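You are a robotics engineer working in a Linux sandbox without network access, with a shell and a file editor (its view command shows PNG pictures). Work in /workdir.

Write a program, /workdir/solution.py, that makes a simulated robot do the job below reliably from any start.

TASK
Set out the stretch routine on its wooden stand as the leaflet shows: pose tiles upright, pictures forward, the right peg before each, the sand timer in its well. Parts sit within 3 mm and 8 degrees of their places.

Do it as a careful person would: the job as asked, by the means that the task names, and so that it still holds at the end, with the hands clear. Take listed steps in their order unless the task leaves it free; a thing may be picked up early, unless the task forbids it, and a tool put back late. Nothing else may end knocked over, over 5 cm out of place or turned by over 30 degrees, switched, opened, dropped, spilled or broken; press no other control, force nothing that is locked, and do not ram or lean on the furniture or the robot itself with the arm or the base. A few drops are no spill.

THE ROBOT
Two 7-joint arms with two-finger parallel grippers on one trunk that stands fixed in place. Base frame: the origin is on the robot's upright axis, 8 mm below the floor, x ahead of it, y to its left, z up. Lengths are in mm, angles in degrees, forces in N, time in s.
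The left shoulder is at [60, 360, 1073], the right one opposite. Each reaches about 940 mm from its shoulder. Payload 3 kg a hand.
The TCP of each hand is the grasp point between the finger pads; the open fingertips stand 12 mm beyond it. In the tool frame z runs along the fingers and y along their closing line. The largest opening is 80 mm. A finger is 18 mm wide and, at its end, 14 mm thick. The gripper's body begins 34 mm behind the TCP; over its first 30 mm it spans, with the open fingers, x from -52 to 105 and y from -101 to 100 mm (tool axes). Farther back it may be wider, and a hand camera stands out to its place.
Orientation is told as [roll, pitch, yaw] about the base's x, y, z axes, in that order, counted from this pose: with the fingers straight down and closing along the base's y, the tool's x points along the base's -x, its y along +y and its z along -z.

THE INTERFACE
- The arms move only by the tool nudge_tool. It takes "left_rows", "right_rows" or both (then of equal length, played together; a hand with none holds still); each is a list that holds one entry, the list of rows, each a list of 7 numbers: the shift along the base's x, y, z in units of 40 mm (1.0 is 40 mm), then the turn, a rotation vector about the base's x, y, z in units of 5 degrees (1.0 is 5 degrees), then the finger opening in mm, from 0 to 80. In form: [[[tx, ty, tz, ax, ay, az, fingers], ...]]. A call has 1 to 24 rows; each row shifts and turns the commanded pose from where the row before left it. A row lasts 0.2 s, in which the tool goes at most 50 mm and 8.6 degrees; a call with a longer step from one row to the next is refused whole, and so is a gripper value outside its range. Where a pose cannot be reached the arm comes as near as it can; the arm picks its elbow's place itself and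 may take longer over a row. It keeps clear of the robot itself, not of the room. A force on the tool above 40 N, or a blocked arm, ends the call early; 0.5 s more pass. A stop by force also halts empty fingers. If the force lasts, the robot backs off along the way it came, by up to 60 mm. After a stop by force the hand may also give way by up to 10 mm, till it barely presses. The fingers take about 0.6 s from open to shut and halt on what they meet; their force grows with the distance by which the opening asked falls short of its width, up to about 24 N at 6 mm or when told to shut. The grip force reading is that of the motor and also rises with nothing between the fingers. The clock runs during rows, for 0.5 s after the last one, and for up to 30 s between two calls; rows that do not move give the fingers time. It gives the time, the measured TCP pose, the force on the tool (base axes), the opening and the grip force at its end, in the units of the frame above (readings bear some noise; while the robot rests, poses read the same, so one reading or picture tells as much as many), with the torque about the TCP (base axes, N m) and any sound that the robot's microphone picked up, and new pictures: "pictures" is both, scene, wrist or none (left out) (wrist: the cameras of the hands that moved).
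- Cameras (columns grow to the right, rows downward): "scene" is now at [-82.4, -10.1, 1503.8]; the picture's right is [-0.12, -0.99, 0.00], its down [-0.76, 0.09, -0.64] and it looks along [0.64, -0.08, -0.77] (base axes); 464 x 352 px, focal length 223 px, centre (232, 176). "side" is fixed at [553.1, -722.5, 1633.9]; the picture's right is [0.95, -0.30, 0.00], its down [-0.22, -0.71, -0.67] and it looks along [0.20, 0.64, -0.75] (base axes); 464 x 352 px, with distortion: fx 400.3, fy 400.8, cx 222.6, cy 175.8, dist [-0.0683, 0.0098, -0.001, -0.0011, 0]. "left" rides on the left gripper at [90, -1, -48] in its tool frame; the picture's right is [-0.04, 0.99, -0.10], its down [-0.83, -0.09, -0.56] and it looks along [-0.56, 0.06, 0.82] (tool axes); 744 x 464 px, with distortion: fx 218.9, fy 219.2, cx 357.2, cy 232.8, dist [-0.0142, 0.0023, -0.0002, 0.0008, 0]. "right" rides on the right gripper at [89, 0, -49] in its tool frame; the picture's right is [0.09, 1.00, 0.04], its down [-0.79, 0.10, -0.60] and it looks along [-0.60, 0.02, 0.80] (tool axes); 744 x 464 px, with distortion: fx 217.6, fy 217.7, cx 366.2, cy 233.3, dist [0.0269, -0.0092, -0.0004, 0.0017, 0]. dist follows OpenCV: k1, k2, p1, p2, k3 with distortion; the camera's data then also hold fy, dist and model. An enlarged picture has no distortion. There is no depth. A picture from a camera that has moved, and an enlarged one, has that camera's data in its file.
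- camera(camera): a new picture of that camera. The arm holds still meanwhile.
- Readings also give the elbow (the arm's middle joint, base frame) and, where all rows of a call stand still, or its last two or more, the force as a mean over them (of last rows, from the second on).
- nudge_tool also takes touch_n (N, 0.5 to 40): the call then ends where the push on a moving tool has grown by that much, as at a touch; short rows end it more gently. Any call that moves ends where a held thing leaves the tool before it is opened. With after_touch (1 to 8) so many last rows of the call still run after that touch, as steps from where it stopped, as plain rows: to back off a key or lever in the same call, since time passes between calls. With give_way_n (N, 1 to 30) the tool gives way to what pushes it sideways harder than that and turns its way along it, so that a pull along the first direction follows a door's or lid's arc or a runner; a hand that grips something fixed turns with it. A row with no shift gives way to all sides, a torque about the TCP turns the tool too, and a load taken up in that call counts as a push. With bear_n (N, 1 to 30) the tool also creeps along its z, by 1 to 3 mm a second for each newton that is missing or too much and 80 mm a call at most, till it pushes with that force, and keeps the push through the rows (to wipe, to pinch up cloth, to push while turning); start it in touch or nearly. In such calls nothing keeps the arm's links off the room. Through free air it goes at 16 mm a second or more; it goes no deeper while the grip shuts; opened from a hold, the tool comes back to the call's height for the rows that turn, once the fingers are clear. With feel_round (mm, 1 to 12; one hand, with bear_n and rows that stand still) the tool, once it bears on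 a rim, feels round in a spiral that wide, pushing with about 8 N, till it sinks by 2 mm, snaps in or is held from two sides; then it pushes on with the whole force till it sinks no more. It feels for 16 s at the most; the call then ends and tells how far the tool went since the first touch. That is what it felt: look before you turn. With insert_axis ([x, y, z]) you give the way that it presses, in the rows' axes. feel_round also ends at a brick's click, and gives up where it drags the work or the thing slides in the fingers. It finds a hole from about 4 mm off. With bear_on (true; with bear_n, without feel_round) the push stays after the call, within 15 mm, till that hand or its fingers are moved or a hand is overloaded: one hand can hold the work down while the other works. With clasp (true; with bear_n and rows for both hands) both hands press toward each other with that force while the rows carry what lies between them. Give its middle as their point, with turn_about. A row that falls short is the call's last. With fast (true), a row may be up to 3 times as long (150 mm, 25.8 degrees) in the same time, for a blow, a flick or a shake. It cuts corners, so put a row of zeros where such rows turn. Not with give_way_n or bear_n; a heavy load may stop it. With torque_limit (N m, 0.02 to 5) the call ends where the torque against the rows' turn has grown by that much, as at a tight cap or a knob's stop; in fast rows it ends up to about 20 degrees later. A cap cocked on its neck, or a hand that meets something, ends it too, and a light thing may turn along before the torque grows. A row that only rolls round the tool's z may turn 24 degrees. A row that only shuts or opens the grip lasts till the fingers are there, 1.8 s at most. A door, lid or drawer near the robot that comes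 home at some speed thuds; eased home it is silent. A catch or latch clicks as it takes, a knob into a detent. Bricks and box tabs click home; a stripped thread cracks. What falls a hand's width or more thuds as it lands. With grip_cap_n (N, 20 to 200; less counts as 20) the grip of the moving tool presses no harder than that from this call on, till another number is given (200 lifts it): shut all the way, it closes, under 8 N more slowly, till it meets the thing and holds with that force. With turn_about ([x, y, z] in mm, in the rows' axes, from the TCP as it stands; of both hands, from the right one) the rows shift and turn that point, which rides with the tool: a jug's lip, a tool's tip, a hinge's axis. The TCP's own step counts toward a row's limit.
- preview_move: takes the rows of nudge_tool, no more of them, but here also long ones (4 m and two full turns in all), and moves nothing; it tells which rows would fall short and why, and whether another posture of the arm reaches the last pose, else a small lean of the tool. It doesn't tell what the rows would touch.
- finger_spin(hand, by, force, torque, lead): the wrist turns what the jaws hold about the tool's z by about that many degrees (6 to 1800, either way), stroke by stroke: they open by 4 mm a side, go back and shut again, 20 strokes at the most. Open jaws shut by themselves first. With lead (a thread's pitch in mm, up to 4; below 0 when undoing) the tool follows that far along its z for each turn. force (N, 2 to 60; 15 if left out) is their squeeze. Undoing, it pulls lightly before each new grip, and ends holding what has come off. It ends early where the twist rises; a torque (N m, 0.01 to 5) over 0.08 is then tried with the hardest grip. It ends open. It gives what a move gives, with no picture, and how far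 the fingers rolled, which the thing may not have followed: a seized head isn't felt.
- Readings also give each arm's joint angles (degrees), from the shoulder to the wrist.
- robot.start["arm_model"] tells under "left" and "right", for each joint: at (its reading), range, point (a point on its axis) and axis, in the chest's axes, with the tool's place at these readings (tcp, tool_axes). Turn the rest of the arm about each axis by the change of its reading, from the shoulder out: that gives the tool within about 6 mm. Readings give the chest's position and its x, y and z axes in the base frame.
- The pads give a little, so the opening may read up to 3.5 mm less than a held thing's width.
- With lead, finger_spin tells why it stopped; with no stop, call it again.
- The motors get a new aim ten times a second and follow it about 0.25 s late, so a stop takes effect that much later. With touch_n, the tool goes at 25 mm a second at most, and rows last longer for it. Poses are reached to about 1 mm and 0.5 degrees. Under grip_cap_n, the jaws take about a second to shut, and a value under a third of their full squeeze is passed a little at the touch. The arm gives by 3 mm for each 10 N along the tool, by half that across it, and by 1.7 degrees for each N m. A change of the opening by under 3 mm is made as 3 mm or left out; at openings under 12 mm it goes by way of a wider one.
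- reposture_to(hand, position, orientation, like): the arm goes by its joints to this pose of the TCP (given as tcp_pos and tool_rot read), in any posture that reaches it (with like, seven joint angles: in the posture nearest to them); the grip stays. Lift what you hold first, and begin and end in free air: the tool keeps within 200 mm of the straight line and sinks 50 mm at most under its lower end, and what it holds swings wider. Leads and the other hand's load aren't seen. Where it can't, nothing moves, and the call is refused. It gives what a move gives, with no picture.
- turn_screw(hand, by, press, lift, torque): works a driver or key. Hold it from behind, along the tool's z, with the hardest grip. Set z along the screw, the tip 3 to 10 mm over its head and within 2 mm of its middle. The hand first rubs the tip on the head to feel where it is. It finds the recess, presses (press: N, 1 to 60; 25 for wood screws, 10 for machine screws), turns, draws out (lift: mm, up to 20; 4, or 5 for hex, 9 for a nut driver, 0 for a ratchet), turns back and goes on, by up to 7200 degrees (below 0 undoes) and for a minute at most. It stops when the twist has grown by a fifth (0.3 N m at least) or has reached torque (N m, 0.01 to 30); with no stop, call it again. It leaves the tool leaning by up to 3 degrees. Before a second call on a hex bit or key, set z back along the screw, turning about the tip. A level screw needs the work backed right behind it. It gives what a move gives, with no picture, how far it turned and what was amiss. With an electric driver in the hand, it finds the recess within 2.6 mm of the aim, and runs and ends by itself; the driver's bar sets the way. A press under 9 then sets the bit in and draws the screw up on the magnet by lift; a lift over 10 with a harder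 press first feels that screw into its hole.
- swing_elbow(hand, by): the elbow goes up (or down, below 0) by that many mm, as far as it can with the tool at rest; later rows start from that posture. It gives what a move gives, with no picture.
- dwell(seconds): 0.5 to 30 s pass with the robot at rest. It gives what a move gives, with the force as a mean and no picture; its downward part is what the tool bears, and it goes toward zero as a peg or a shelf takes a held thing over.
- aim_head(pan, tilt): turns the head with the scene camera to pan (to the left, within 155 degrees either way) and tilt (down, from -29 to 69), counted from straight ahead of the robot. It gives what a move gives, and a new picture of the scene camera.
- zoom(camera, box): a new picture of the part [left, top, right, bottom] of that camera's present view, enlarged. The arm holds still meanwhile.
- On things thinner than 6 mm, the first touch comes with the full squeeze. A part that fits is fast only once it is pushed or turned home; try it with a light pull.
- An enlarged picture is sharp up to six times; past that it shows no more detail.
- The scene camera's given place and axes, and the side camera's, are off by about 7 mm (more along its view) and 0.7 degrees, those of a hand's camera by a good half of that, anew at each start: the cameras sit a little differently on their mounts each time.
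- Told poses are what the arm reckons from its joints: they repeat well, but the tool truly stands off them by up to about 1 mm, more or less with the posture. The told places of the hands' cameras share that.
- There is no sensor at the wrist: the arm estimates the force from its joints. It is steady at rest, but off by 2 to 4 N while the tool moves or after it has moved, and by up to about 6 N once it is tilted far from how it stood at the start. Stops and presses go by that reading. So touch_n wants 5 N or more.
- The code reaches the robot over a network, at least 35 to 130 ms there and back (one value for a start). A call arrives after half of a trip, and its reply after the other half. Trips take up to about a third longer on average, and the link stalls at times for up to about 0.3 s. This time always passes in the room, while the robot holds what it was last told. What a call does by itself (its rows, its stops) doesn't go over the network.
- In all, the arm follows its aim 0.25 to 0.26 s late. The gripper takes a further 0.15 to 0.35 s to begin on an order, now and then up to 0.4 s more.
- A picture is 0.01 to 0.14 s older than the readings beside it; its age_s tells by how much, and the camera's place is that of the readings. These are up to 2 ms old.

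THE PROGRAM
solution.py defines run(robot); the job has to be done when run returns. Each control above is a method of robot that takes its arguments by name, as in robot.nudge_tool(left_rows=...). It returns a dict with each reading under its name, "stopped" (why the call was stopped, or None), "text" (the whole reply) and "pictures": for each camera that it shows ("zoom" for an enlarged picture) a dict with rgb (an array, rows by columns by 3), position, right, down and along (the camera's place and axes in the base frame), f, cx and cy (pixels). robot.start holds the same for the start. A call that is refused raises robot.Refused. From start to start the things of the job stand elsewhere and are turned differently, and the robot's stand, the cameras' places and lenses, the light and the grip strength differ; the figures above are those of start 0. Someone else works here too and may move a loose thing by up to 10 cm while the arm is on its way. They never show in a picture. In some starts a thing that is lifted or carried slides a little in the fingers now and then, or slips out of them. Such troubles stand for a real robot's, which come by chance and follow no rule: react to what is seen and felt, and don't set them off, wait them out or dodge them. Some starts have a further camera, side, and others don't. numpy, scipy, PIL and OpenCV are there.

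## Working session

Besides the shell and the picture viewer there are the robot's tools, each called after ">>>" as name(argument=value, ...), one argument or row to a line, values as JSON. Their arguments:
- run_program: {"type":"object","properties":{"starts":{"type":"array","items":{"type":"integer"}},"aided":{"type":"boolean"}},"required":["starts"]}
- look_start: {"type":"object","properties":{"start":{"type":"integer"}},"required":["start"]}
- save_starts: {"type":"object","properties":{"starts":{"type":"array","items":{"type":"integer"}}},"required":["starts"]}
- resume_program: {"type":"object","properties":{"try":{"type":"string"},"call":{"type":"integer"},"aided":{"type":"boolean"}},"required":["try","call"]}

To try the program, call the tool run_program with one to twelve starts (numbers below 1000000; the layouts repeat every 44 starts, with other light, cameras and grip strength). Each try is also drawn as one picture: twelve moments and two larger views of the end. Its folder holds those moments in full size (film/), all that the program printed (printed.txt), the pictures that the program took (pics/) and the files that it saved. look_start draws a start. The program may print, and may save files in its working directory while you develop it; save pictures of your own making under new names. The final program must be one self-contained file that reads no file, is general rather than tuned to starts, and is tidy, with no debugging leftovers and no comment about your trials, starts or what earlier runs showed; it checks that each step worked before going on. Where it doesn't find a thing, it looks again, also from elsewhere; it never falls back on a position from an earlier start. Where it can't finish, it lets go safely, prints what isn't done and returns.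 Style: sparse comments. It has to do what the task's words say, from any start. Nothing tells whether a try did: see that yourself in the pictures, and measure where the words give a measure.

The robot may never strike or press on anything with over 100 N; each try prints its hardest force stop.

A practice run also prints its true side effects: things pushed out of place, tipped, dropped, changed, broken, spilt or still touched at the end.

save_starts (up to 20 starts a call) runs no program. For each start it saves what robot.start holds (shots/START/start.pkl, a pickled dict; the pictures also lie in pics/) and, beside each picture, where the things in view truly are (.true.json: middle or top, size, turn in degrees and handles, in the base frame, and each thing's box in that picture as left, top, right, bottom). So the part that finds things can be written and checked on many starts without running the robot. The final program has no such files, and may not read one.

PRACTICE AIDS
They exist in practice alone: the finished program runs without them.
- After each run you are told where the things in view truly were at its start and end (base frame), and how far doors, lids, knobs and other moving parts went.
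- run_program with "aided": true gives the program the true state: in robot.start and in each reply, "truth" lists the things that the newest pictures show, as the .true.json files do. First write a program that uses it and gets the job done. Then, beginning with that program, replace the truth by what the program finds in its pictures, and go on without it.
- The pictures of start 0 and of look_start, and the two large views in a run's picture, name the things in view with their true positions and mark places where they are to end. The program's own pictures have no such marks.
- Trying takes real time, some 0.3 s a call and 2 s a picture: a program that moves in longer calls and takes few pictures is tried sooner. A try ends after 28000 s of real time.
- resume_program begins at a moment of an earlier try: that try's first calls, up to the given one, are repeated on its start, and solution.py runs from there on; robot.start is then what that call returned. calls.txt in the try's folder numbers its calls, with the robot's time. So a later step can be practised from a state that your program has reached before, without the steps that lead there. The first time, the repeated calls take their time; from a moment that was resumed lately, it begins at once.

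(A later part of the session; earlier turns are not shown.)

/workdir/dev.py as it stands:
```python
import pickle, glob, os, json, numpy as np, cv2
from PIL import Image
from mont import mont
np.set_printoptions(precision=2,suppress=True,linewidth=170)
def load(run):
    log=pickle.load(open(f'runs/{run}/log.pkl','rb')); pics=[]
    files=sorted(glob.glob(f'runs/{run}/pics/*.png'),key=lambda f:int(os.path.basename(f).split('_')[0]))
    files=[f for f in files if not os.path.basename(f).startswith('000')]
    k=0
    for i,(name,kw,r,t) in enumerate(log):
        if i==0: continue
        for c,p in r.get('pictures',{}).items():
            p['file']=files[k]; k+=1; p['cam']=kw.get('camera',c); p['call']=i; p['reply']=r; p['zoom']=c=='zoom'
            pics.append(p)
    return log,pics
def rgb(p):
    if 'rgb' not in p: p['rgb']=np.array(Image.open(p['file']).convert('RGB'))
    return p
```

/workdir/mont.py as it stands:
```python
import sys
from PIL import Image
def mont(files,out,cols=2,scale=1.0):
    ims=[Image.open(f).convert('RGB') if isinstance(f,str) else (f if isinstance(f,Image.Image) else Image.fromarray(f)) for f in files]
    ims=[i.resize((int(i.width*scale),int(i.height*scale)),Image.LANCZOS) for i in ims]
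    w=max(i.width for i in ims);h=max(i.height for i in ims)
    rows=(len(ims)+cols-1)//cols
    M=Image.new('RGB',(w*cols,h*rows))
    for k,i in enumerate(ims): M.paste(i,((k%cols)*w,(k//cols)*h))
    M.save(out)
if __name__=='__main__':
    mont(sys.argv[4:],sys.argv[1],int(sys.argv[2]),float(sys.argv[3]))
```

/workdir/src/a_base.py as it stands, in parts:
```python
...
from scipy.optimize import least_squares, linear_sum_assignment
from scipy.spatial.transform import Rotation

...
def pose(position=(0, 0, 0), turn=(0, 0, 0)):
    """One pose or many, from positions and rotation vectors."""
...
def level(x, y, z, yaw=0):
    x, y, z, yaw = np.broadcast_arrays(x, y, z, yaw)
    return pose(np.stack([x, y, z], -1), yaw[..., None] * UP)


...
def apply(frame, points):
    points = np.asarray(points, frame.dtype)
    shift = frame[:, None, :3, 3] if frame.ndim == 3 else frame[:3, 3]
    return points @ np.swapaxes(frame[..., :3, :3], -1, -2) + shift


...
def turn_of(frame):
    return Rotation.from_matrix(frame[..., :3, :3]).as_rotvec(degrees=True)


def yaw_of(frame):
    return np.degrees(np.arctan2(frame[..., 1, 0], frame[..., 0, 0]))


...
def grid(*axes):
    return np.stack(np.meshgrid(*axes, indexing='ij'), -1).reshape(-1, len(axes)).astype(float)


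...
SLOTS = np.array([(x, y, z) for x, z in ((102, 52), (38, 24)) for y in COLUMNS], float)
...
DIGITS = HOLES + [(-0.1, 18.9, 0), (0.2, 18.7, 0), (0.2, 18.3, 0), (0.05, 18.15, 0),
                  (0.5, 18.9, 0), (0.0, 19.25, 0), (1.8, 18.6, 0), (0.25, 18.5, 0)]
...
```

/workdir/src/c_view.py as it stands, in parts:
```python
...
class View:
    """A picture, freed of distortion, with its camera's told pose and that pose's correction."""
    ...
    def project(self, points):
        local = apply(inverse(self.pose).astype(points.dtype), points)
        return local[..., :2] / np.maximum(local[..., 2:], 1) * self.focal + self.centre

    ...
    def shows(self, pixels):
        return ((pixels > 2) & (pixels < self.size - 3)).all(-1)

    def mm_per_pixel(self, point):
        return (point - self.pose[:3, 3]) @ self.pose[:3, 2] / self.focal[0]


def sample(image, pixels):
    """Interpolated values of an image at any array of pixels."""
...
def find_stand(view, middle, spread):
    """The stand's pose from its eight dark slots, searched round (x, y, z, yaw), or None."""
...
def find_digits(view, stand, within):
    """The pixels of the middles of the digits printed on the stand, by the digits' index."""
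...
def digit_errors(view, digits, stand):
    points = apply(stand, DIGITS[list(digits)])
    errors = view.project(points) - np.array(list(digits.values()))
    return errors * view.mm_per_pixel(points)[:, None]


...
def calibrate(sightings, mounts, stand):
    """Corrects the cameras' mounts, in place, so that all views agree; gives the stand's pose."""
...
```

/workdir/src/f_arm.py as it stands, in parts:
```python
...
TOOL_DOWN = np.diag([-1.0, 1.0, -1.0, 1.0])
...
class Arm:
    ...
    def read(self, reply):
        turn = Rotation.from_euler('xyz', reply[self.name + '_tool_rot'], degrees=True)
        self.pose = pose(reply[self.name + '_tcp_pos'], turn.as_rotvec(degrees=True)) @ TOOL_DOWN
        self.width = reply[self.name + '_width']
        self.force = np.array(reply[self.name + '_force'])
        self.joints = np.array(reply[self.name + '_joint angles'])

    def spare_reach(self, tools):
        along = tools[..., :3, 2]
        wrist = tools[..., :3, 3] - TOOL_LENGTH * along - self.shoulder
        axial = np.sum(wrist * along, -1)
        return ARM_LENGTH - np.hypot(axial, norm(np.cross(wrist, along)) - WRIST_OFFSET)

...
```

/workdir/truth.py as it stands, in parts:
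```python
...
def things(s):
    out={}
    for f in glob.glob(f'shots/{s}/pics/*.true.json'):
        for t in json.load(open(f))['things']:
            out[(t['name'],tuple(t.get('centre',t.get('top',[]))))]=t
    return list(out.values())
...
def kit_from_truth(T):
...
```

View /workdir/tmp/a.png

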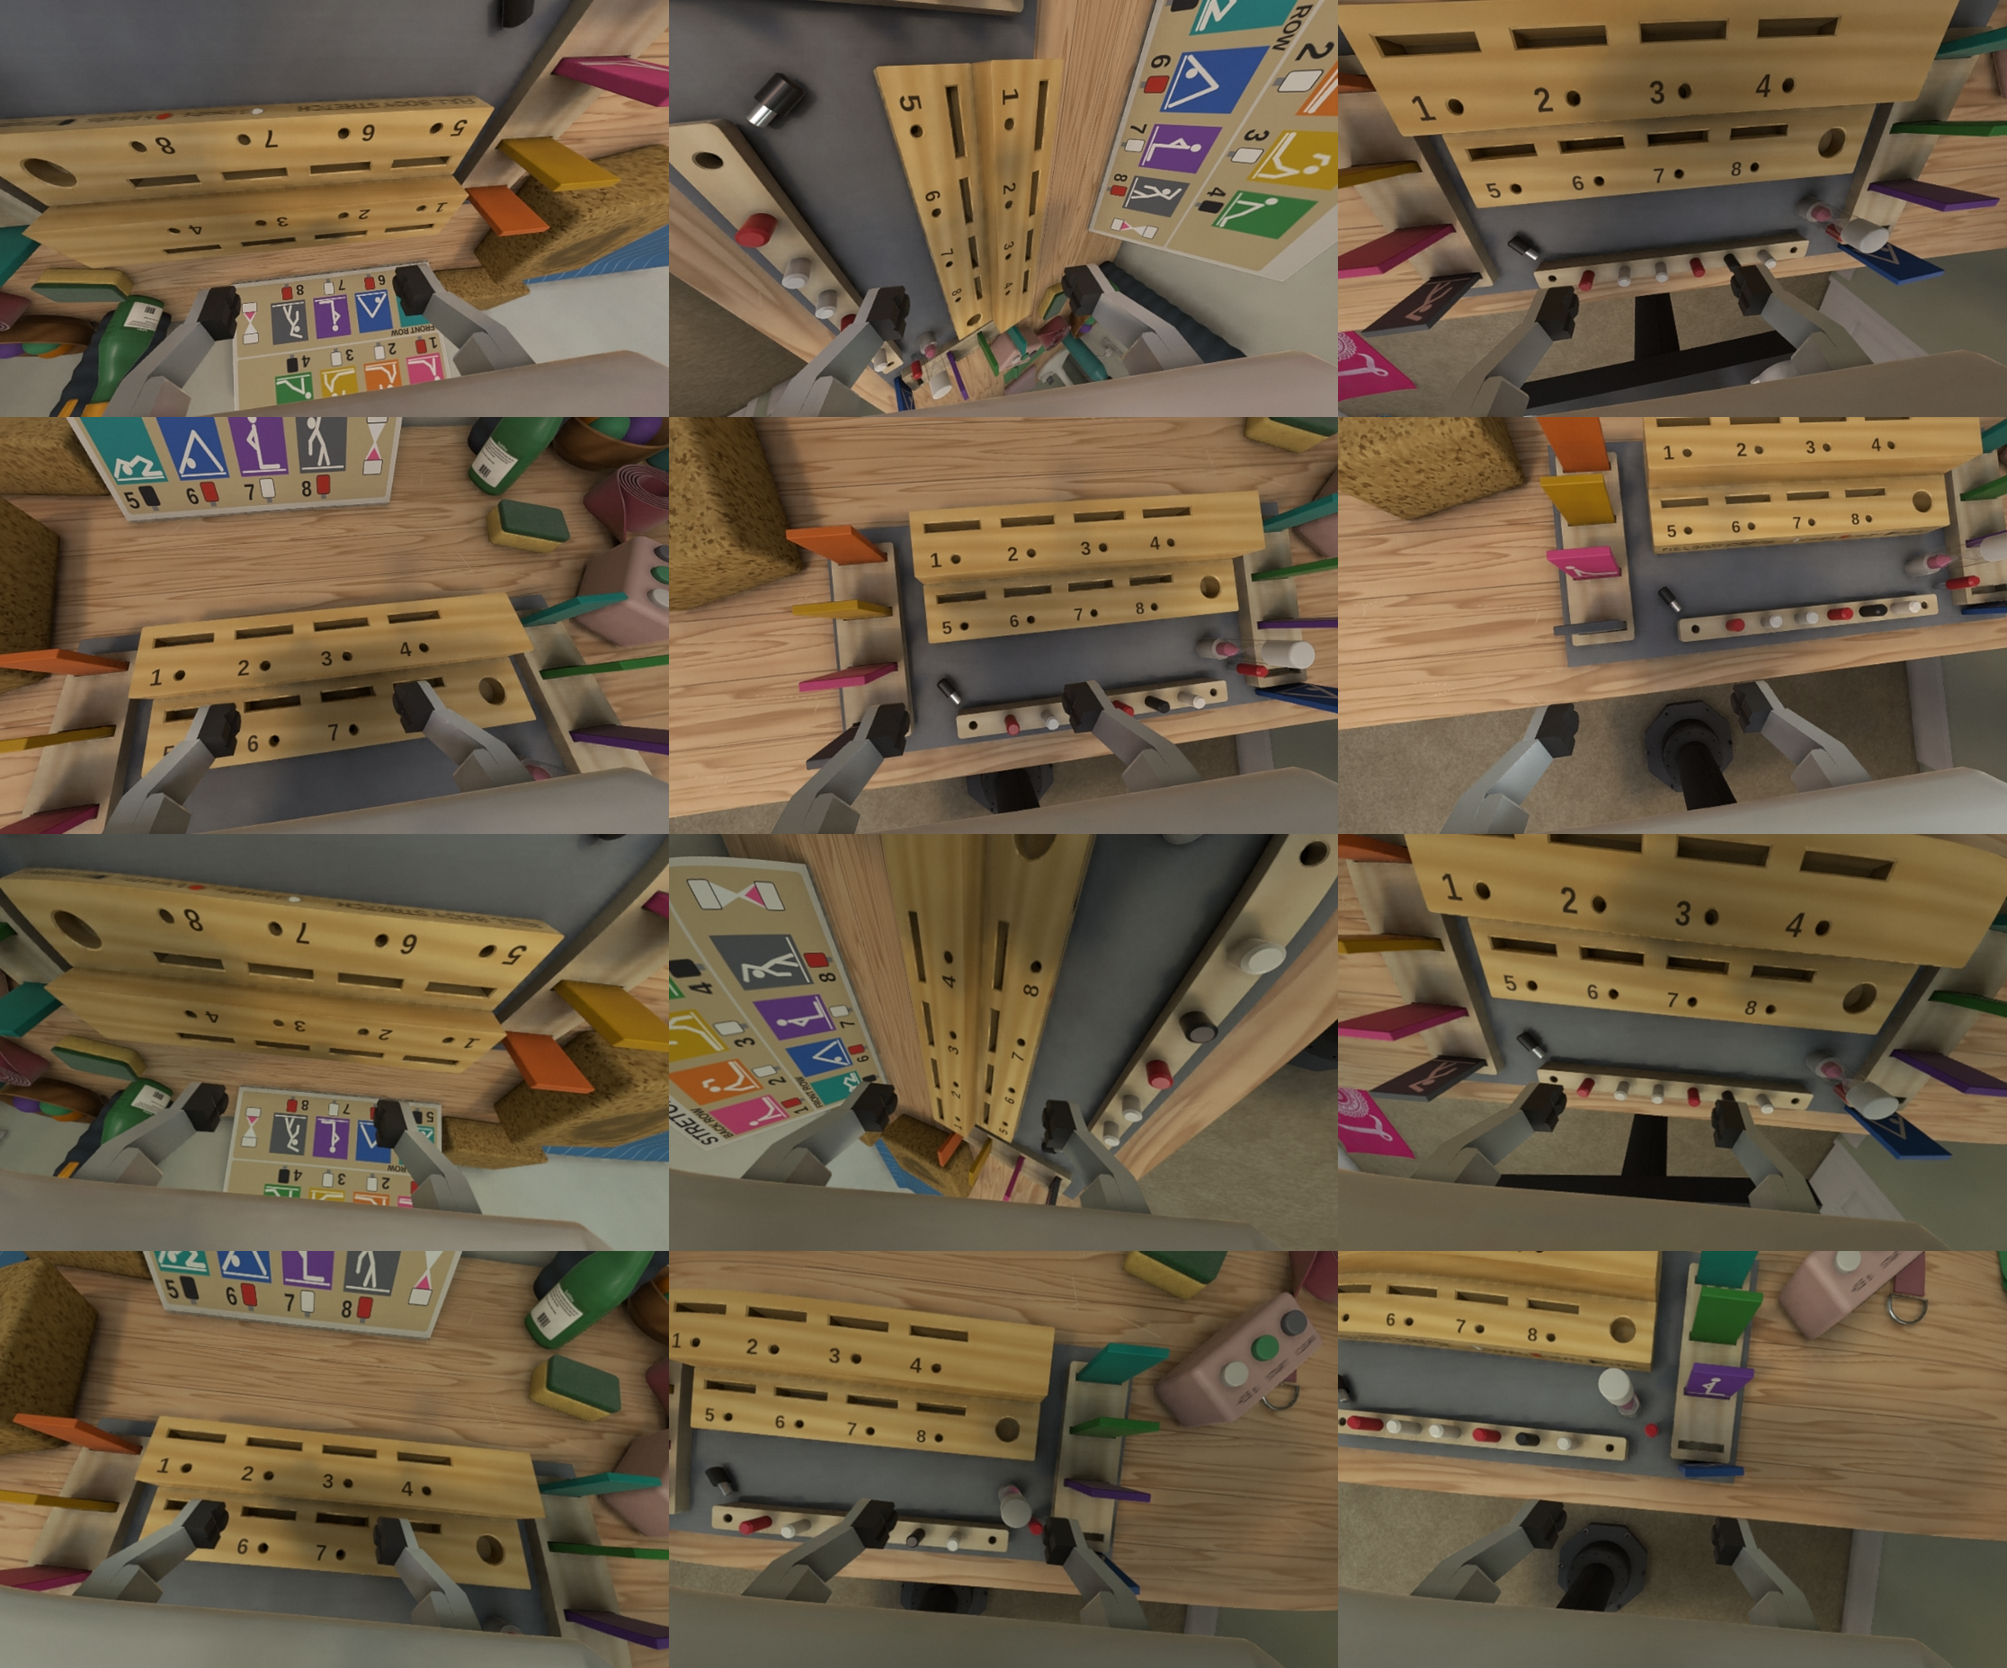

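```bash
cd /workdir && cat > tmp/t_cal.py <<'EOF'
import sys; sys.path.insert(0,'.')
from dev import *
from truth import kit_from_truth
for f in ('a_base','c_view'): exec(open(f'src/{f}.py').read())
import time
for s in map(int,sys.argv[1:]):
    log,pics=load(f'008_start{s}')
    q,z,*_=kit_from_truth(log[0][2]['truth'])
    hm=np.eye(4); M={'left':np.eye(4),'right':np.eye(4),'scene':hm}
    V=[View(rgb(p),M[p['cam']]) for p in pics]
    t=time.time()
    S=find_stand(V[1],(750, 0, 810, 0), (180, 220, 25, 12))
    sight=[];n=[]
    for v in V[5:17]:
        S1=find_stand(v,(*S[:3,3],yaw_of(S)),(45,36,25,3))
        d=find_digits(v,S1,8) if S1 is not None else {}
        n.append(len(d))
        print('   ',None if S1 is None else (S1[:3,3]-(*q[:2],z)).round(1),len(d))
        if len(d)>=2: sight.append((v,d))
    S=calibrate(sight,[M['left'],M['right']],S)
    print(s,n,(S[:3,3]-(*q[:2],z)).round(1),round(yaw_of(S)-np.degrees(q[2]),2),[(M[k][:3,3].round(1),turn_of(M[k]).round(2)) for k in ('left','right')],round(time.time()-t,1))
    for v,d in sight:
        e=digit_errors(v,d,S); print('      ',len(d),e.mean(0).round(2),(e-e.mean(0)).std().round(2))
EOF
python tmp/t_cal.py 0 2
```

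```text
    [-5.2  0.3 -2.4] 8
    [-3.   6.3 -1.3] 6
    [ 1.9  2.3 -1.6] 8
    [ 0.9 -2.5  5.3] 6
    [ 1.1 -0.   0.7] 8
    [ 1.4  0.6 -2.7] 8
    [-2.5 -9.6 -4.3] 8
    [8.9 0.6 0.8] 4
    [  2.8   7.4 -10.2] 8
    [ 6.5 14.9 -9.3] 5
    [ 4.5  9.  -0.2] 7
    [ 6.  11.6 -5.5] 3
0 [8, 6, 8, 6, 8, 8, 8, 4, 8, 5, 7, 3] [ 0.3 -0.3 -0.7] 0.15 [(array([0.4, 2.4, 1.3]), array([ 0.06,  0.2 , -0.2 ])), (array([ 8.4,  5.4, -3.2]), array([ 0.3 ,  0.35, -0.53]))] 1.1
       8 [-0.19  1.21] 0.26
       6 [0.65 0.28] 0.06
       8 [ 0.06 -0.54] 0.26
       6 [-0.38 -0.38] 0.08
       8 [ 0.05 -0.2 ] 0.12
       8 [-0.04  0.16] 0.13
       8 [ 0.12 -1.15] 0.25
       4 [ 0.69 -0.43] 0.11
       8 [-0.05  0.46] 0.24
       5 [-0.76  0.57] 0.08
       7 [0.23 0.27] 0.14
       3 [-0.23 -0.11] 0.31
    [-2.7 -2.  -2.4] 8
    [-6.   3.8 -4.7] 8
    [ 0.5  0.1 -5.2] 8
    [ 3.7 -0.1 -2.8] 6
    [ 1.4  3.5 -6.5] 8
    [ 1.6  3.1 -9.1] 4
    [-8.4 -5.2  4.4] 8
    [-1.5 -8.   7.6] 4
    [ 0.8  9.  -0.3] 7
    [-3.9  8.2  6.2] 6
    [-1.2  5.   5.2] 7
    None 0
2 [8, 8, 8, 6, 8, 4, 8, 4, 7, 6, 7, 0] [-0.4  0.  -0.6] 0.13 [(array([ 3.4,  1.4, -3.3]), array([-0.28,  0.12, -0.22])), (array([3.3, 0.5, 6.7]), array([0.18, 0.31, 0.17]))] 1.0
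       8 [-0.6  -0.29] 0.11
       8 [-0.15  0.21] 0.09
       8 [ 0.08 -0.33] 0.12
       6 [0.36 0.04] 0.08
       8 [-0.08  0.16] 0.12
       4 [0.35 0.18] 0.12
       8 [ 0.65 -0.  ] 0.09
       4 [0.17 0.2 ] 0.12
       7 [-0.3   0.25] 0.13
       6 [-0.42 -0.22] 0.08
       7 [ 0.03 -0.22] 0.12
```

```bash
cd /workdir && cat > tmp/t_cal.py <<'EOF'
import sys; sys.path.insert(0,'.')
from dev import *
from truth import kit_from_truth
for f in ('a_base','c_view'): exec(open(f'src/{f}.py').read())
import time
for s in map(int,sys.argv[1:]):
    log,pics=load(f'008_start{s}')
    q,z,*_=kit_from_truth(log[0][2]['truth'])
    hm=np.eye(4); M={'left':np.eye(4),'right':np.eye(4),'scene':hm}
    V=[View(rgb(p),M[p['cam']]) for p in pics]
    S=find_stand(V[1],(750, 0, 810, 0), (180, 220, 25, 12))
    sight=[];n=[]
    for v in V[5:17]:
        v.f0=v.focal.copy().astype(float); v.c0=v.centre.astype(float)
        S1=find_stand(v,(*S[:3,3],yaw_of(S)),(45,36,25,3))
        d=find_digits(v,S1,8) if S1 is not None else {}
        if len(d)>=2: sight.append((v,d))
    mounts=[M['left'],M['right']]
    S=calibrate(sight,mounts,S)
    for name,w in (('none',[0,0,0,0,0,0,0,0,0,0]),('focal',[1,1,0,0,0,0,0,0,0,0]),('scale',[0,0,1,0,0,0,0,0,0,0]),('tilt',[0,0,0,1,1,0,0,0,0,0]),('step',[0,0,0,0,0,1,0,0,0,0]),('pp',[0]*6+[1]*4),('all',[1]*10)):
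        def errors(values):
            changes=values[4:16].reshape(-1,6); e=values[16:]*w
            for mount,change in zip(mounts,changes): mount[:]=pose(change[:3],change[3:])
            out=[(changes/(4,4,4,.4,.4,.4)).ravel(),values[16:]/3]
            for v,d in sight:
                k=int(v.mount is mounts[1])
                v.focal=v.f0*(1+e[k]/100); v.centre=v.c0+e[6+2*k:8+2*k]
                pts=DIGITS*(1+e[2]/100); pts[:4,2]+=e[5]
                pts=apply(S@level(*values[:4])@pose(turn=(e[3],e[4],0)),pts[list(d)])
                off=(v.project(pts)-np.array(list(d.values())))*v.mm_per_pixel(pts)[:,None]
                out+=[(off-off.mean(0)).ravel()/.15,off.mean(0)/.3]
            return np.concatenate(out)
        r=least_squares(errors,np.zeros(26))
        print(s,name,round(r.cost,1),(r.x[16:]*w).round(2),((S@level(*r.x[:4]))[:3,3]-(*q[:2],z)).round(1))
EOF
python tmp/t_cal.py 0 1 2 3 4 5
```

```text
0 none 165.1 [ 0. -0. -0.  0. -0.  0. -0.  0.  0. -0.] [ 0.4 -0.3 -0.7]
0 focal 163.2 [ 0.16 -0.38  0.   -0.   -0.   -0.   -0.   -0.    0.   -0.  ] [ 0.4 -0.3 -0.7]
0 scale 165.0 [ 0.   -0.    0.03 -0.    0.    0.    0.   -0.   -0.   -0.  ] [ 0.3 -0.3 -0.7]
0 tilt 160.2 [ 0.   -0.   -0.    0.02 -0.15  0.   -0.   -0.    0.    0.  ] [ 0.5 -0.3 -0.8]
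0 step 157.9 [-0.   -0.   -0.   -0.   -0.    0.21 -0.    0.    0.   -0.  ] [ 0.4 -0.3 -0.9]
0 pp 160.1 [ 0.   -0.    0.   -0.    0.   -0.   -0.62 -0.18 -0.52  0.51] [ 0.4 -0.4 -0.7]
0 all 151.4 [ 0.15 -0.15 -0.02  0.02  0.03  0.27 -0.52 -0.42 -0.68  0.01] [ 0.4 -0.3 -1. ]
1 none 58.8 [-0. -0.  0.  0.  0. -0.  0. -0.  0.  0.] [-0.2 -0.2 -0.2]
1 focal 57.4 [-0.03  0.37 -0.    0.    0.    0.   -0.    0.    0.    0.  ] [-0.2 -0.2 -0.2]
1 scale 55.6 [ 0.   -0.   -0.26  0.    0.    0.    0.   -0.   -0.    0.  ] [-0.2 -0.1  0.1]
1 tilt 55.7 [ 0.    0.    0.   -0.02 -0.12  0.    0.    0.    0.   -0.  ] [-0.1 -0.2 -0.3]
1 step 56.6 [-0.    0.    0.    0.    0.    0.12 -0.    0.   -0.    0.  ] [-0.2 -0.2 -0.3]
1 pp 56.9 [ 0.   -0.    0.    0.    0.   -0.   -0.42 -0.26  0.23  0.08] [-0.2 -0.2 -0.3]
1 all 46.4 [-0.11  0.7  -0.29 -0.02 -0.06  0.1  -0.51 -0.26  0.28  0.83] [-0.  -0.1 -0.1]
2 none 52.6 [-0. -0. -0. -0. -0.  0. -0.  0. -0. -0.] [-0.4  0.  -0.6]
2 focal 52.3 [-0.05 -0.14  0.    0.    0.    0.   -0.   -0.   -0.   -0.  ] [-0.4  0.  -0.5]
2 scale 52.4 [-0.    0.    0.06 -0.    0.    0.    0.   -0.    0.    0.  ] [-0.4 -0.  -0.6]
2 tilt 50.6 [ 0.   -0.    0.    0.06 -0.05 -0.    0.   -0.    0.    0.  ] [-0.4  0.1 -0.7]
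2 step 51.6 [-0.    0.    0.   -0.   -0.    0.08  0.    0.   -0.   -0.  ] [-0.4  0.  -0.6]
2 pp 50.2 [ 0.   -0.   -0.    0.   -0.    0.   -0.43 -0.19 -0.5   0.28] [-0.4  0.  -0.6]
2 all 46.9 [-0.13 -0.    0.05  0.05  0.04  0.14 -0.46 -0.39 -0.61  0.12] [-0.4  0.1 -0.8]
3 none 51.7 [ 0.  0. -0.  0. -0.  0. -0. -0.  0.  0.] [-0.8 -0.2  0.1]
3 focal 50.5 [-0.22  0.23 -0.   -0.   -0.   -0.    0.    0.    0.    0.  ] [-0.8 -0.2  0.2]
3 scale 51.1 [-0.    0.   -0.11 -0.   -0.   -0.    0.    0.    0.   -0.  ] [-0.8 -0.2  0.2]
3 tilt 48.3 [-0.   -0.    0.   -0.06 -0.07 -0.   -0.   -0.    0.   -0.  ] [-0.7 -0.3  0. ]
3 step 49.6 [-0.   -0.   -0.   -0.    0.    0.12 -0.    0.    0.    0.  ] [-0.8 -0.2 -0. ]
3 pp 49.6 [-0.    0.   -0.   -0.   -0.   -0.   -0.5   0.17 -0.33  0.02] [-0.8 -0.3  0.1]
3 all 43.2 [-0.17  0.35 -0.15 -0.06 -0.01  0.11 -0.54 -0.   -0.35  0.25] [-0.7 -0.2  0.2]
4 none 62.9 [ 0.  0.  0.  0.  0.  0.  0.  0. -0.  0.] [-0.8  0.5 -0.5]
4 focal 62.5 [-0.13 -0.   -0.   -0.   -0.   -0.    0.    0.   -0.   -0.  ] [-0.8  0.5 -0.4]
4 scale 62.6 [-0.   -0.    0.07  0.    0.   -0.   -0.   -0.    0.   -0.  ] [-0.8  0.5 -0.6]
4 tilt 54.4 [-0.    0.    0.    0.13 -0.08 -0.   -0.   -0.    0.   -0.  ] [-0.7  0.7 -0.6]
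4 step 59.7 [-0.    0.    0.   -0.    0.    0.17  0.   -0.   -0.   -0.  ] [-0.7  0.5 -0.6]
4 pp 60.5 [ 0.    0.   -0.   -0.    0.    0.   -0.07 -0.22 -0.53  0.67] [-0.8  0.5 -0.4]
4 all 46.0 [-0.26  0.48  0.11  0.14  0.13  0.29 -0.14 -0.69 -0.64  0.72] [-0.8  0.7 -0.8]
5 none 73.4 [-0. -0. -0.  0.  0.  0.  0.  0.  0. -0.] [-0.1  1.   0.6]
5 focal 72.3 [-0.02 -0.33 -0.   -0.    0.   -0.    0.   -0.    0.    0.  ] [-0.1  1.   0.7]
5 scale 72.7 [-0.   -0.   -0.12  0.    0.    0.   -0.    0.   -0.   -0.  ] [-0.1  1.1  0.8]
5 tilt 66.2 [-0.   -0.    0.    0.08 -0.14 -0.   -0.    0.   -0.   -0.  ] [-0.1  1.1  0.4]
5 step 70.2 [-0.   -0.    0.    0.   -0.    0.13 -0.   -0.    0.    0.  ] [-0.1  1.   0.5]
5 pp 71.7 [-0.   -0.   -0.   -0.   -0.   -0.    0.18  0.14 -0.51 -0.13] [-0.1  1.   0.6]
5 all 62.4 [ 0.13 -0.39 -0.12  0.08 -0.12  0.04  0.23  0.28 -0.35 -0.49] [-0.   1.1  0.6]
```

```bash
cd /workdir && cat > tmp/t_reach.py <<'EOF'
import sys; sys.path.insert(0,'.')
from dev import *
from truth import *
for f in ('a_base','c_view','f_arm'): exec(open(f'src/{f}.py').read())
class R: pass
for s in range(20):
    r=R(); r.start=pickle.load(open(f'shots/{s}/start.pkl','rb'))
    arms=[Arm(r,n) for n in ('left','right')]
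    q,z,*_=kit_from_truth(things(s)); S=level(*q[:2],z,np.degrees(q[2]))
    out=[]
    leans=np.arange(0,70,5)
    for sl in list(SLOTS[:4])+[(93,252,19),(93,-252,19)]:
        T=S@pose(np.add(sl,(0,0,44)),np.outer(leans,(0,-1,0)))@TOOL_DOWN
        sp=np.max([a.spare_reach(T) for a in arms],0)
        out.append((int(leans[np.argmax(sp>8)]) if sp.max()>8 else None,round(sp.max())))
    print(s,S[:3,3].round(),out)
EOF
python tmp/t_reach.py; python - <<'EOF'
import pickle,sys
sys.path.insert(0,'/workdir')
from mont import mont
L=pickle.load(open('/workdir/runs/005_start9/log.pkl','rb'))
print(type(L),len(L),type(L[39]))
ims=[]
for i in (39,40):
    e=L[i]; r=[x for x in e if isinstance(x,dict) and 'pictures' in x][0] if not isinstance(e,dict) else e
    ims+= [p['rgb'] for p in r['pictures'].values()]
mont(ims,'/workdir/tmp/a.png',2,1)
EOF
```

```text
0 [ 718. -122.  817.] [(20, 79), (10, 103), (0, 136), (0, 161), (5, 107), (0, 194)]
1 [669. -25. 801.] [(0, 157), (0, 137), (0, 142), (0, 177), (0, 175), (0, 231)]
2 [738.  -8. 806.] [(5, 127), (10, 99), (20, 70), (15, 92), (0, 157), (0, 122)]
3 [732. -49. 802.] [(10, 107), (15, 81), (15, 93), (5, 117), (0, 135), (0, 150)]
4 [755. 107. 804.] [(0, 136), (5, 117), (15, 92), (25, 59), (0, 153), (15, 75)]
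5 [753. -88. 801.] [(20, 74), (25, 59), (15, 86), (10, 106), (5, 106), (0, 130)]
6 [787.  50. 811.] [(15, 87), (20, 68), (35, 43), (40, 32), (5, 105), (15, 78)]
7 [760.  65. 817.] [(5, 115), (10, 97), (20, 74), (30, 54), (0, 130), (5, 106)]
8 [821. -55. 803.] [(None, 6), (None, -11), (50, 17), (30, 45), (40, 24), (10, 90)]
9 [648.  14. 814.] [(0, 195), (0, 176), (0, 150), (0, 182), (0, 210), (0, 244)]
10 [680. -28. 805.] [(0, 152), (0, 130), (0, 133), (0, 166), (0, 172), (0, 215)]
11 [727. 139. 804.] [(0, 169), (0, 152), (0, 128), (10, 97), (0, 182), (10, 90)]
12 [806. -27. 812.] [(30, 51), (45, 26), (50, 18), (35, 39), (15, 79), (20, 70)]
13 [800.  78. 812.] [(20, 79), (25, 63), (35, 41), (55, 13), (10, 93), (20, 62)]
14 [676.  39. 804.] [(0, 175), (0, 159), (0, 135), (0, 144), (0, 187), (0, 207)]
15 [740.  58. 814.] [(0, 146), (5, 122), (15, 91), (25, 65), (0, 170), (10, 104)]
16 [ 666. -111.  815.] [(0, 135), (0, 147), (0, 180), (0, 204), (0, 167), (0, 235)]
17 [720. 101. 806.] [(0, 167), (0, 148), (5, 122), (15, 90), (0, 183), (5, 116)]
18 [823.  70. 806.] [(20, 67), (30, 45), (50, 17), (None, -17), (10, 90), (40, 18)]
19 [659. -17. 818.] [(0, 191), (0, 163), (0, 147), (0, 175), (0, 218), (0, 216)]
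<class 'list'> 47 <class 'dict'>Traceback (most recent call last):
  File "<stdin>", line 9, in <module>
KeyError: 'pictures'
```

View /workdir/tmp/a.png

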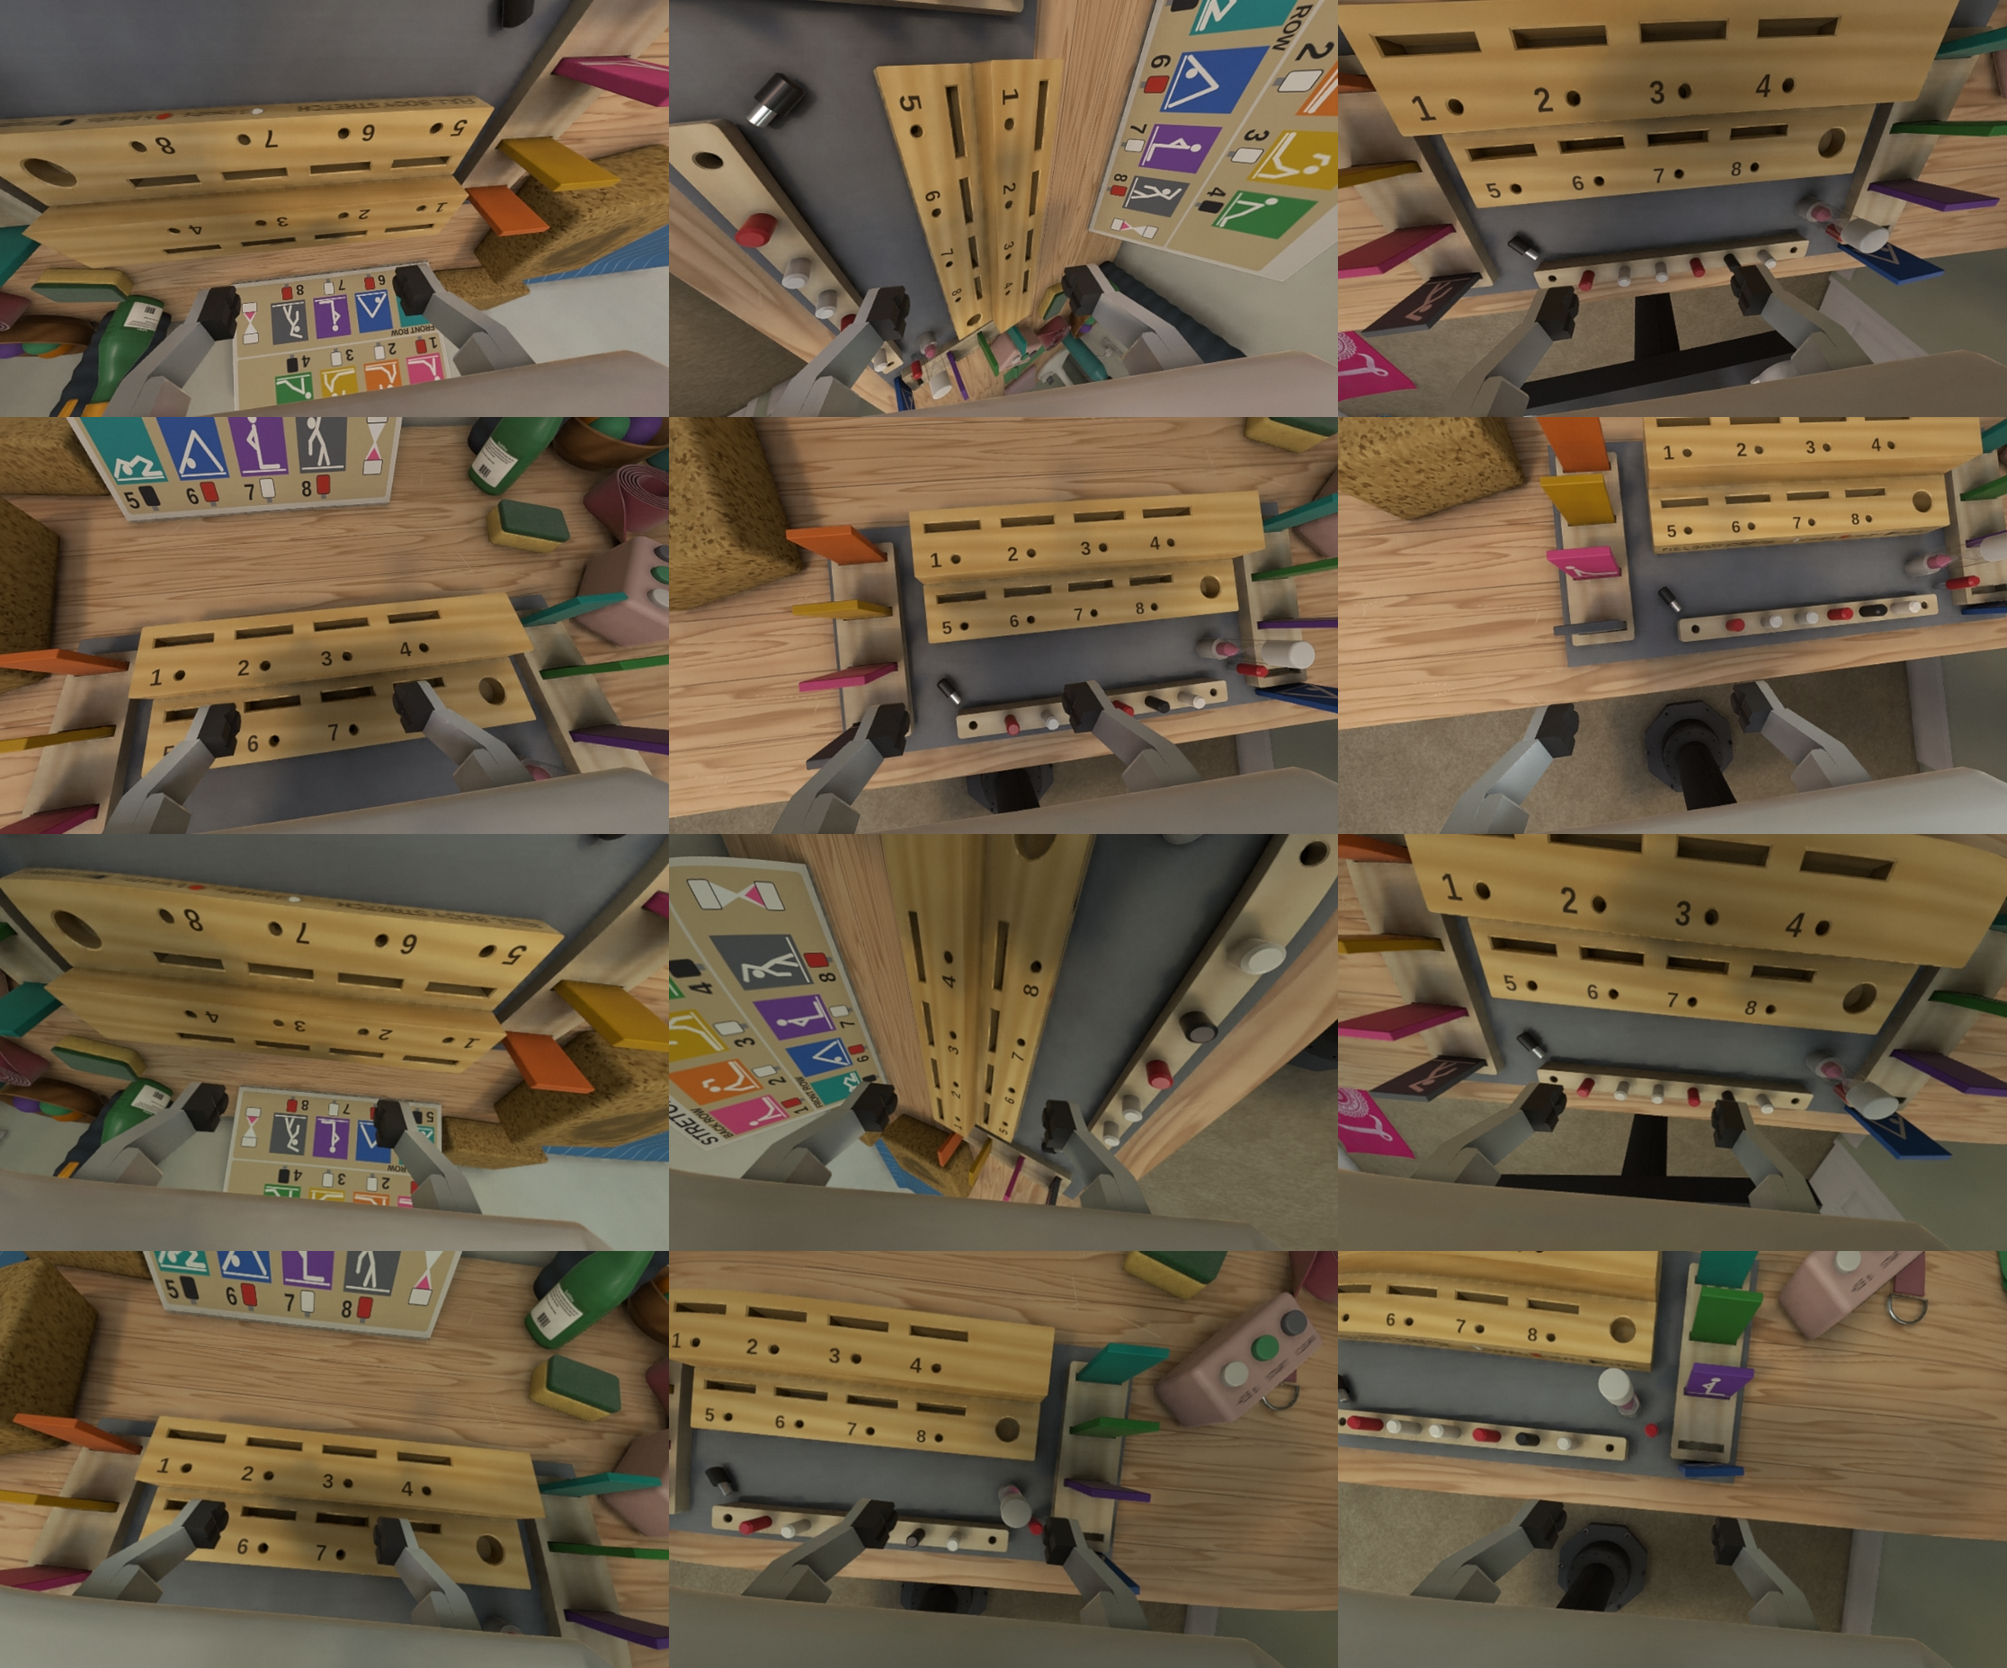

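```bash
cd /workdir && python - <<'EOF'
import pickle,sys
from mont import mont
L=pickle.load(open('/workdir/runs/005_start9/log.pkl','rb'))
print(L[39].keys())
def ims(e):
    if isinstance(e,dict):
        if 'rgb' in e: return [e['rgb']]
        return sum([ims(v) for v in e.values()],[])
    return []
mont(ims(L[39])+ims(L[40]),'/workdir/tmp/b.png',2,1)
EOF
```

```text
dict_keys(['tag', 'pic', 's'])
```

View /workdir/tmp/b.png

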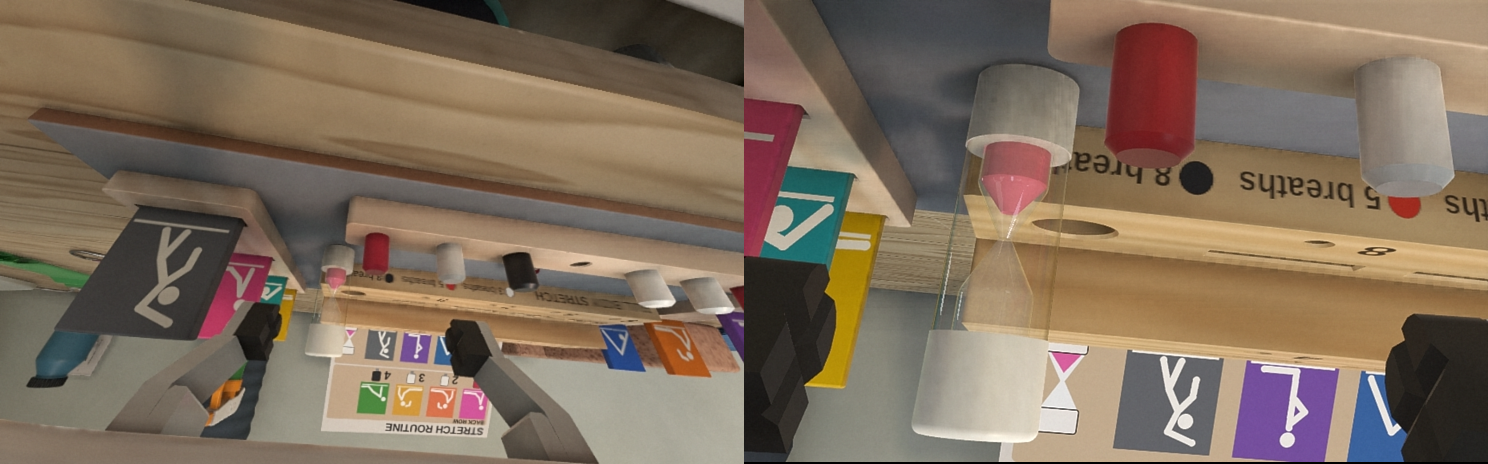

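```bash
cd /workdir && sed -i 's/^from scipy.spatial.transform import Rotation/from scipy.spatial import ConvexHull\nfrom scipy.spatial.transform import Rotation/' src/a_base.py && cat > data.py <<'EOF'
from dev import *
from truth import kit_from_truth
def src(g,*names):
    for f in names: exec(compile(open(f'src/{f}.py').read(),f,'exec'),g)
def dataset(g,s):
    class G: pass
    m=G(); m.__dict__.update(g)
    log,pics=load(f'008_start{s}')
    M={'left':np.eye(4),'right':np.eye(4),'scene':np.eye(4)}
    V=[m.View(rgb(p),M[p['cam']]) for p in pics]
    f=f'tmp/cal{s}.pkl'
    if os.path.exists(f):
        S,M2=pickle.load(open(f,'rb'))
        for k in M: M[k][:]=M2[k]
    else:
        S=m.find_stand(V[1],(750, 0, 810, 0), (180, 220, 25, 12)); sight=[];n=[]
        for v in V[2:4]+V[5:17]:
            S1=m.find_stand(v,(*S[:3,3],m.yaw_of(S)),(45,36,25,3)) if v.mount is not M['scene'] else S
            d=m.find_digits(v,S1,8) if S1 is not None else {}
            n.append(len(d))
            if len(d)>=2: sight.append((v,d))
        S=m.calibrate(sight,list(M.values()),S); print(s,n,M['scene'][:3,3],m.turn_of(M['scene']))
        pickle.dump((S,M),open(f,'wb'))
    for v,p in zip(V,pics): v.pic=p
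    return log,V,S,M
EOF
cat > tmp/t_col.py <<'EOF'
import sys; sys.path.insert(0,'.')
from data import *
src(globals(),'a_base','c_view')
for s in range(10):
    log,V,S,M=dataset(globals(),s)
    out=[]
    for i in (1,2,3,7,9,10,13,15,16):
        v=V[i]; px=v.project(apply(S,grid([-60,-50,-40],np.arange(-130,150,10),[0]))); px=px[v.shows(px)]
        out.append(np.median(sample(v.rgb,px),0).astype(int).tolist())
    print(s,*out)
EOF
python tmp/t_col.py
```

```text
0 [6, 2, 8, 6, 8, 6, 8, 8, 8, 4, 8, 5, 7, 3] [ 6.24 -0.81  6.14] [ 0.17 -0.38  0.1 ]
0 [98, 94, 90] [98, 93, 90] [99, 94, 91] [73, 72, 74] [80, 77, 78] [83, 82, 84] [82, 84, 77] [82, 84, 80] [92, 94, 89]
1 [6, 4, 8, 8, 6, 6, 8, 4, 8, 5, 8, 6, 6, 0] [  3.65  -4.82 -17.18] [ 0.71 -0.34  0.24]
1 [123, 119, 138] [123, 120, 138] [125, 121, 141] [87, 89, 104] [93, 97, 115] [94, 97, 115] [122, 119, 121] [140, 138, 142] [148, 145, 150]
2 [6, 2, 8, 8, 8, 6, 8, 4, 8, 4, 7, 6, 7, 0] [0.39 1.53 1.88] [-0.11 -0.09 -0.05]
2 [117, 105, 109] [117, 106, 110] [118, 107, 111] [67, 69, 71] [84, 87, 88] [80, 83, 87] [97, 94, 90] [128, 127, 125] [134, 133, 131]
3 [6, 2, 8, 5, 8, 6, 8, 8, 8, 6, 8, 6, 7, 0] [ -0.49  -2.27 -17.04] [ 0.6  -0.78 -0.11]
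3 [149, 143, 146] [150, 145, 148] [150, 146, 149] [83, 87, 94] [86, 90, 97] [88, 92, 102] [109, 103, 113] [115, 111, 123] [122, 118, 131]
4 [6, 2, 7, 6, 8, 6, 8, 4, 6, 4, 5, 6, 6, 0] [-3.42 -0.67 -4.39] [ 0.11 -0.71  0.58]
4 [97, 93, 94] [92, 88, 89] [100, 97, 97] [74, 81, 83] [72, 82, 86] [72, 80, 85] [84, 83, 84] [87, 87, 90] [86, 85, 88]
5 [6, 2, 8, 8, 8, 6, 8, 8, 8, 8, 8, 6, 7, 0] [ 1.38 -1.74 10.49] [-0.23  0.36 -0.52]
5 [110, 106, 95] [111, 107, 96] [111, 108, 97] [65, 69, 71] [73, 73, 71] [70, 73, 76] [103, 101, 96] [104, 100, 98] [115, 110, 108]
6 [6, 2, 8, 6, 8, 6, 8, 0, 4, 4, 8, 6, 7, 5] [3.3  0.36 2.72] [-0.24  0.41 -0.09]
6 [85, 86, 88] [83, 84, 87] [86, 87, 90] [67, 70, 78] [59, 63, 71] [60, 63, 74] [77, 75, 78] [90, 87, 93] [89, 87, 93]
7 [6, 2, 7, 5, 8, 6, 8, 8, 8, 8, 8, 6, 6, 4] [ 0.47 -1.21  1.49] [0.63 0.01 0.3 ]
7 [95, 96, 97] [96, 96, 96] [97, 98, 99] [69, 72, 72] [76, 80, 81] [79, 84, 86] [83, 79, 85] [90, 86, 96] [91, 87, 98]
8 [6, 4, 6, 6, 8, 6, 8, 8, 4, 4, 6, 5, 6, 0] [ 3.69 -2.36 -4.94] [0.17 0.09 0.32]
8 [119, 123, 119] [120, 124, 119] [120, 126, 121] [96, 99, 100] [83, 87, 92] [93, 96, 103] [98, 98, 94] [112, 113, 110] [102, 103, 100]
9 [6, 4, 8, 6, 8, 6, 8, 8, 8, 5, 8, 6, 8, 6] [  1.3    0.95 -10.78] [-0.03  0.51  0.03]
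9 [112, 118, 127] [110, 117, 126] [116, 123, 132] [94, 97, 91] [104, 109, 105] [99, 105, 101] [118, 116, 114] [116, 113, 111] [118, 116, 115]
```

```bash
cd /workdir && cat > tmp/t_col.py <<'EOF'
import sys; sys.path.insert(0,'.')
from data import *
src(globals(),'a_base','c_view')
W=700
A=np.full((W,W,3),255,np.uint8); B=A.copy(); C=A.copy()
rec={}
for s in range(10):
    log,V,S,M=dataset(globals(),s)
    for ids in ((2,3),(9,10),(15,16)):
        g=[]
        for i in ids:
            v=V[i]; px=v.project(apply(S,grid([-60,-50,-40],np.arange(-130,150,10),[0]))); g.append(sample(v.rgb,px[v.shows(px)]))
        g=np.median(np.concatenate(g),0)
        for i in ids:
            v=V[i]; items=[]
            for t in log[0][2]['truth']:
                F=level(*t['centre'],t['yaw'])
                if 'tile' in t['name']: items.append((t['name'][:-10],apply(F,grid([-20,-15,15,20],[0],[28,31,33]))))
                elif t['tilt']<5: items.append(('peg',apply(F,grid([-2,2],[-2,2],[6,10,14]))))
            items.append(('stand',apply(S,grid([60,80,100],[-130,-150,-170] if i in(3,15,16) else [108,180],[52]))))
            items.append(('strip',apply(S,grid([-105],np.array([126,84,42])*(-1 if i in(3,15,16) else 1),[18]))))
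            items.append(('table',apply(S,grid([-140],np.array([126,84,42])*(-1 if i in(3,15,16) else 1),[-4]))))
            for n,P in items:
                px=v.project(P)
                if not v.shows(px).all(): continue
                c=sample(v.rgb,px)
                if c.std(0).max()>22: continue
                raw=np.median(c,0); c=raw/g
                h=cv2.cvtColor(c[None,None].astype(np.float32),cv2.COLOR_RGB2HSV)[0,0]
                if n=='peg': n='red' if h[1]>.5 else 'white' if h[2]>.9 else 'black'
                rec.setdefault(n,[]).append(h)
                col=tuple(int(x) for x in (c*100).clip(0,230))
                cv2.circle(A,(int(W/2+W/2.1*h[1]*np.cos(np.radians(h[0]))),int(W/2-W/2.1*h[1]*np.sin(np.radians(h[0])))),3,col,-1 if n not in('stand','strip','table') else 1)
                if h[1]<.5: cv2.circle(B,(int(h[1]*2*W),int(W/2-W/4*np.log(h[2]))),3,{'white':(0,160,255),'black':(0,0,0),'side bend':(255,0,0)}.get(n,col),-1)
mont([A,B],'tmp/a.png',2)
for n,h in rec.items():
    h=np.array(h); h[:,0]=(h[:,0]+60)%360-60
    print(n.ljust(14),len(h),np.percentile(h,[5,50,95],axis=0).T.round(2).tolist().__repr__()[:0],*[np.percentile(h[:,k],[5,50,95]).round(2) for k in range(3)])
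EOF
python tmp/t_col.py
```

```text
cobra          26  [-30.94 -19.79 -11.08] [0.57 0.62 0.68] [1.13 1.6  2.07]
left twist     26  [17.91 25.34 28.89] [0.69 0.78 0.87] [1.07 1.65 2.47]
right twist    25  [39.57 44.88 48.27] [0.75 0.84 0.98] [1.2  1.52 2.13]
side bend      25  [ 22.42 184.19 270.67] [0.01 0.03 0.1 ] [0.56 0.73 1.08]
red            57  [-4.49  3.11 10.9 ] [0.64 0.73 0.83] [1.16 1.43 1.66]
white          41  [ 32.28  42.56 100.44] [0.04 0.1  0.16] [1.09 1.8  2.04]
stand          47  [27.83 33.03 36.96] [0.42 0.49 0.57] [1.39 1.61 2.11]
strip          51  [29.95 35.7  40.15] [0.23 0.29 0.36] [1.58 1.69 1.81]
table          57  [25.63 34.04 37.44] [0.31 0.36 0.44] [1.   1.31 1.61]
half plank     27  [108.75 116.85 125.19] [0.4  0.51 0.6 ] [0.73 1.04 1.32]
child          25  [167.33 172.93 183.4 ] [0.59 0.69 0.78] [0.83 1.01 1.43]
down dog       27  [215.05 219.34 223.34] [0.55 0.64 0.7 ] [0.79 1.21 1.56]
tall kneeling  29  [267.55 278.85 290.42] [0.38 0.49 0.56] [1.03 1.31 1.59]
black          72  [ 5.57 30.95 66.38] [0.01 0.13 0.27] [0.27 0.4  0.54]
```

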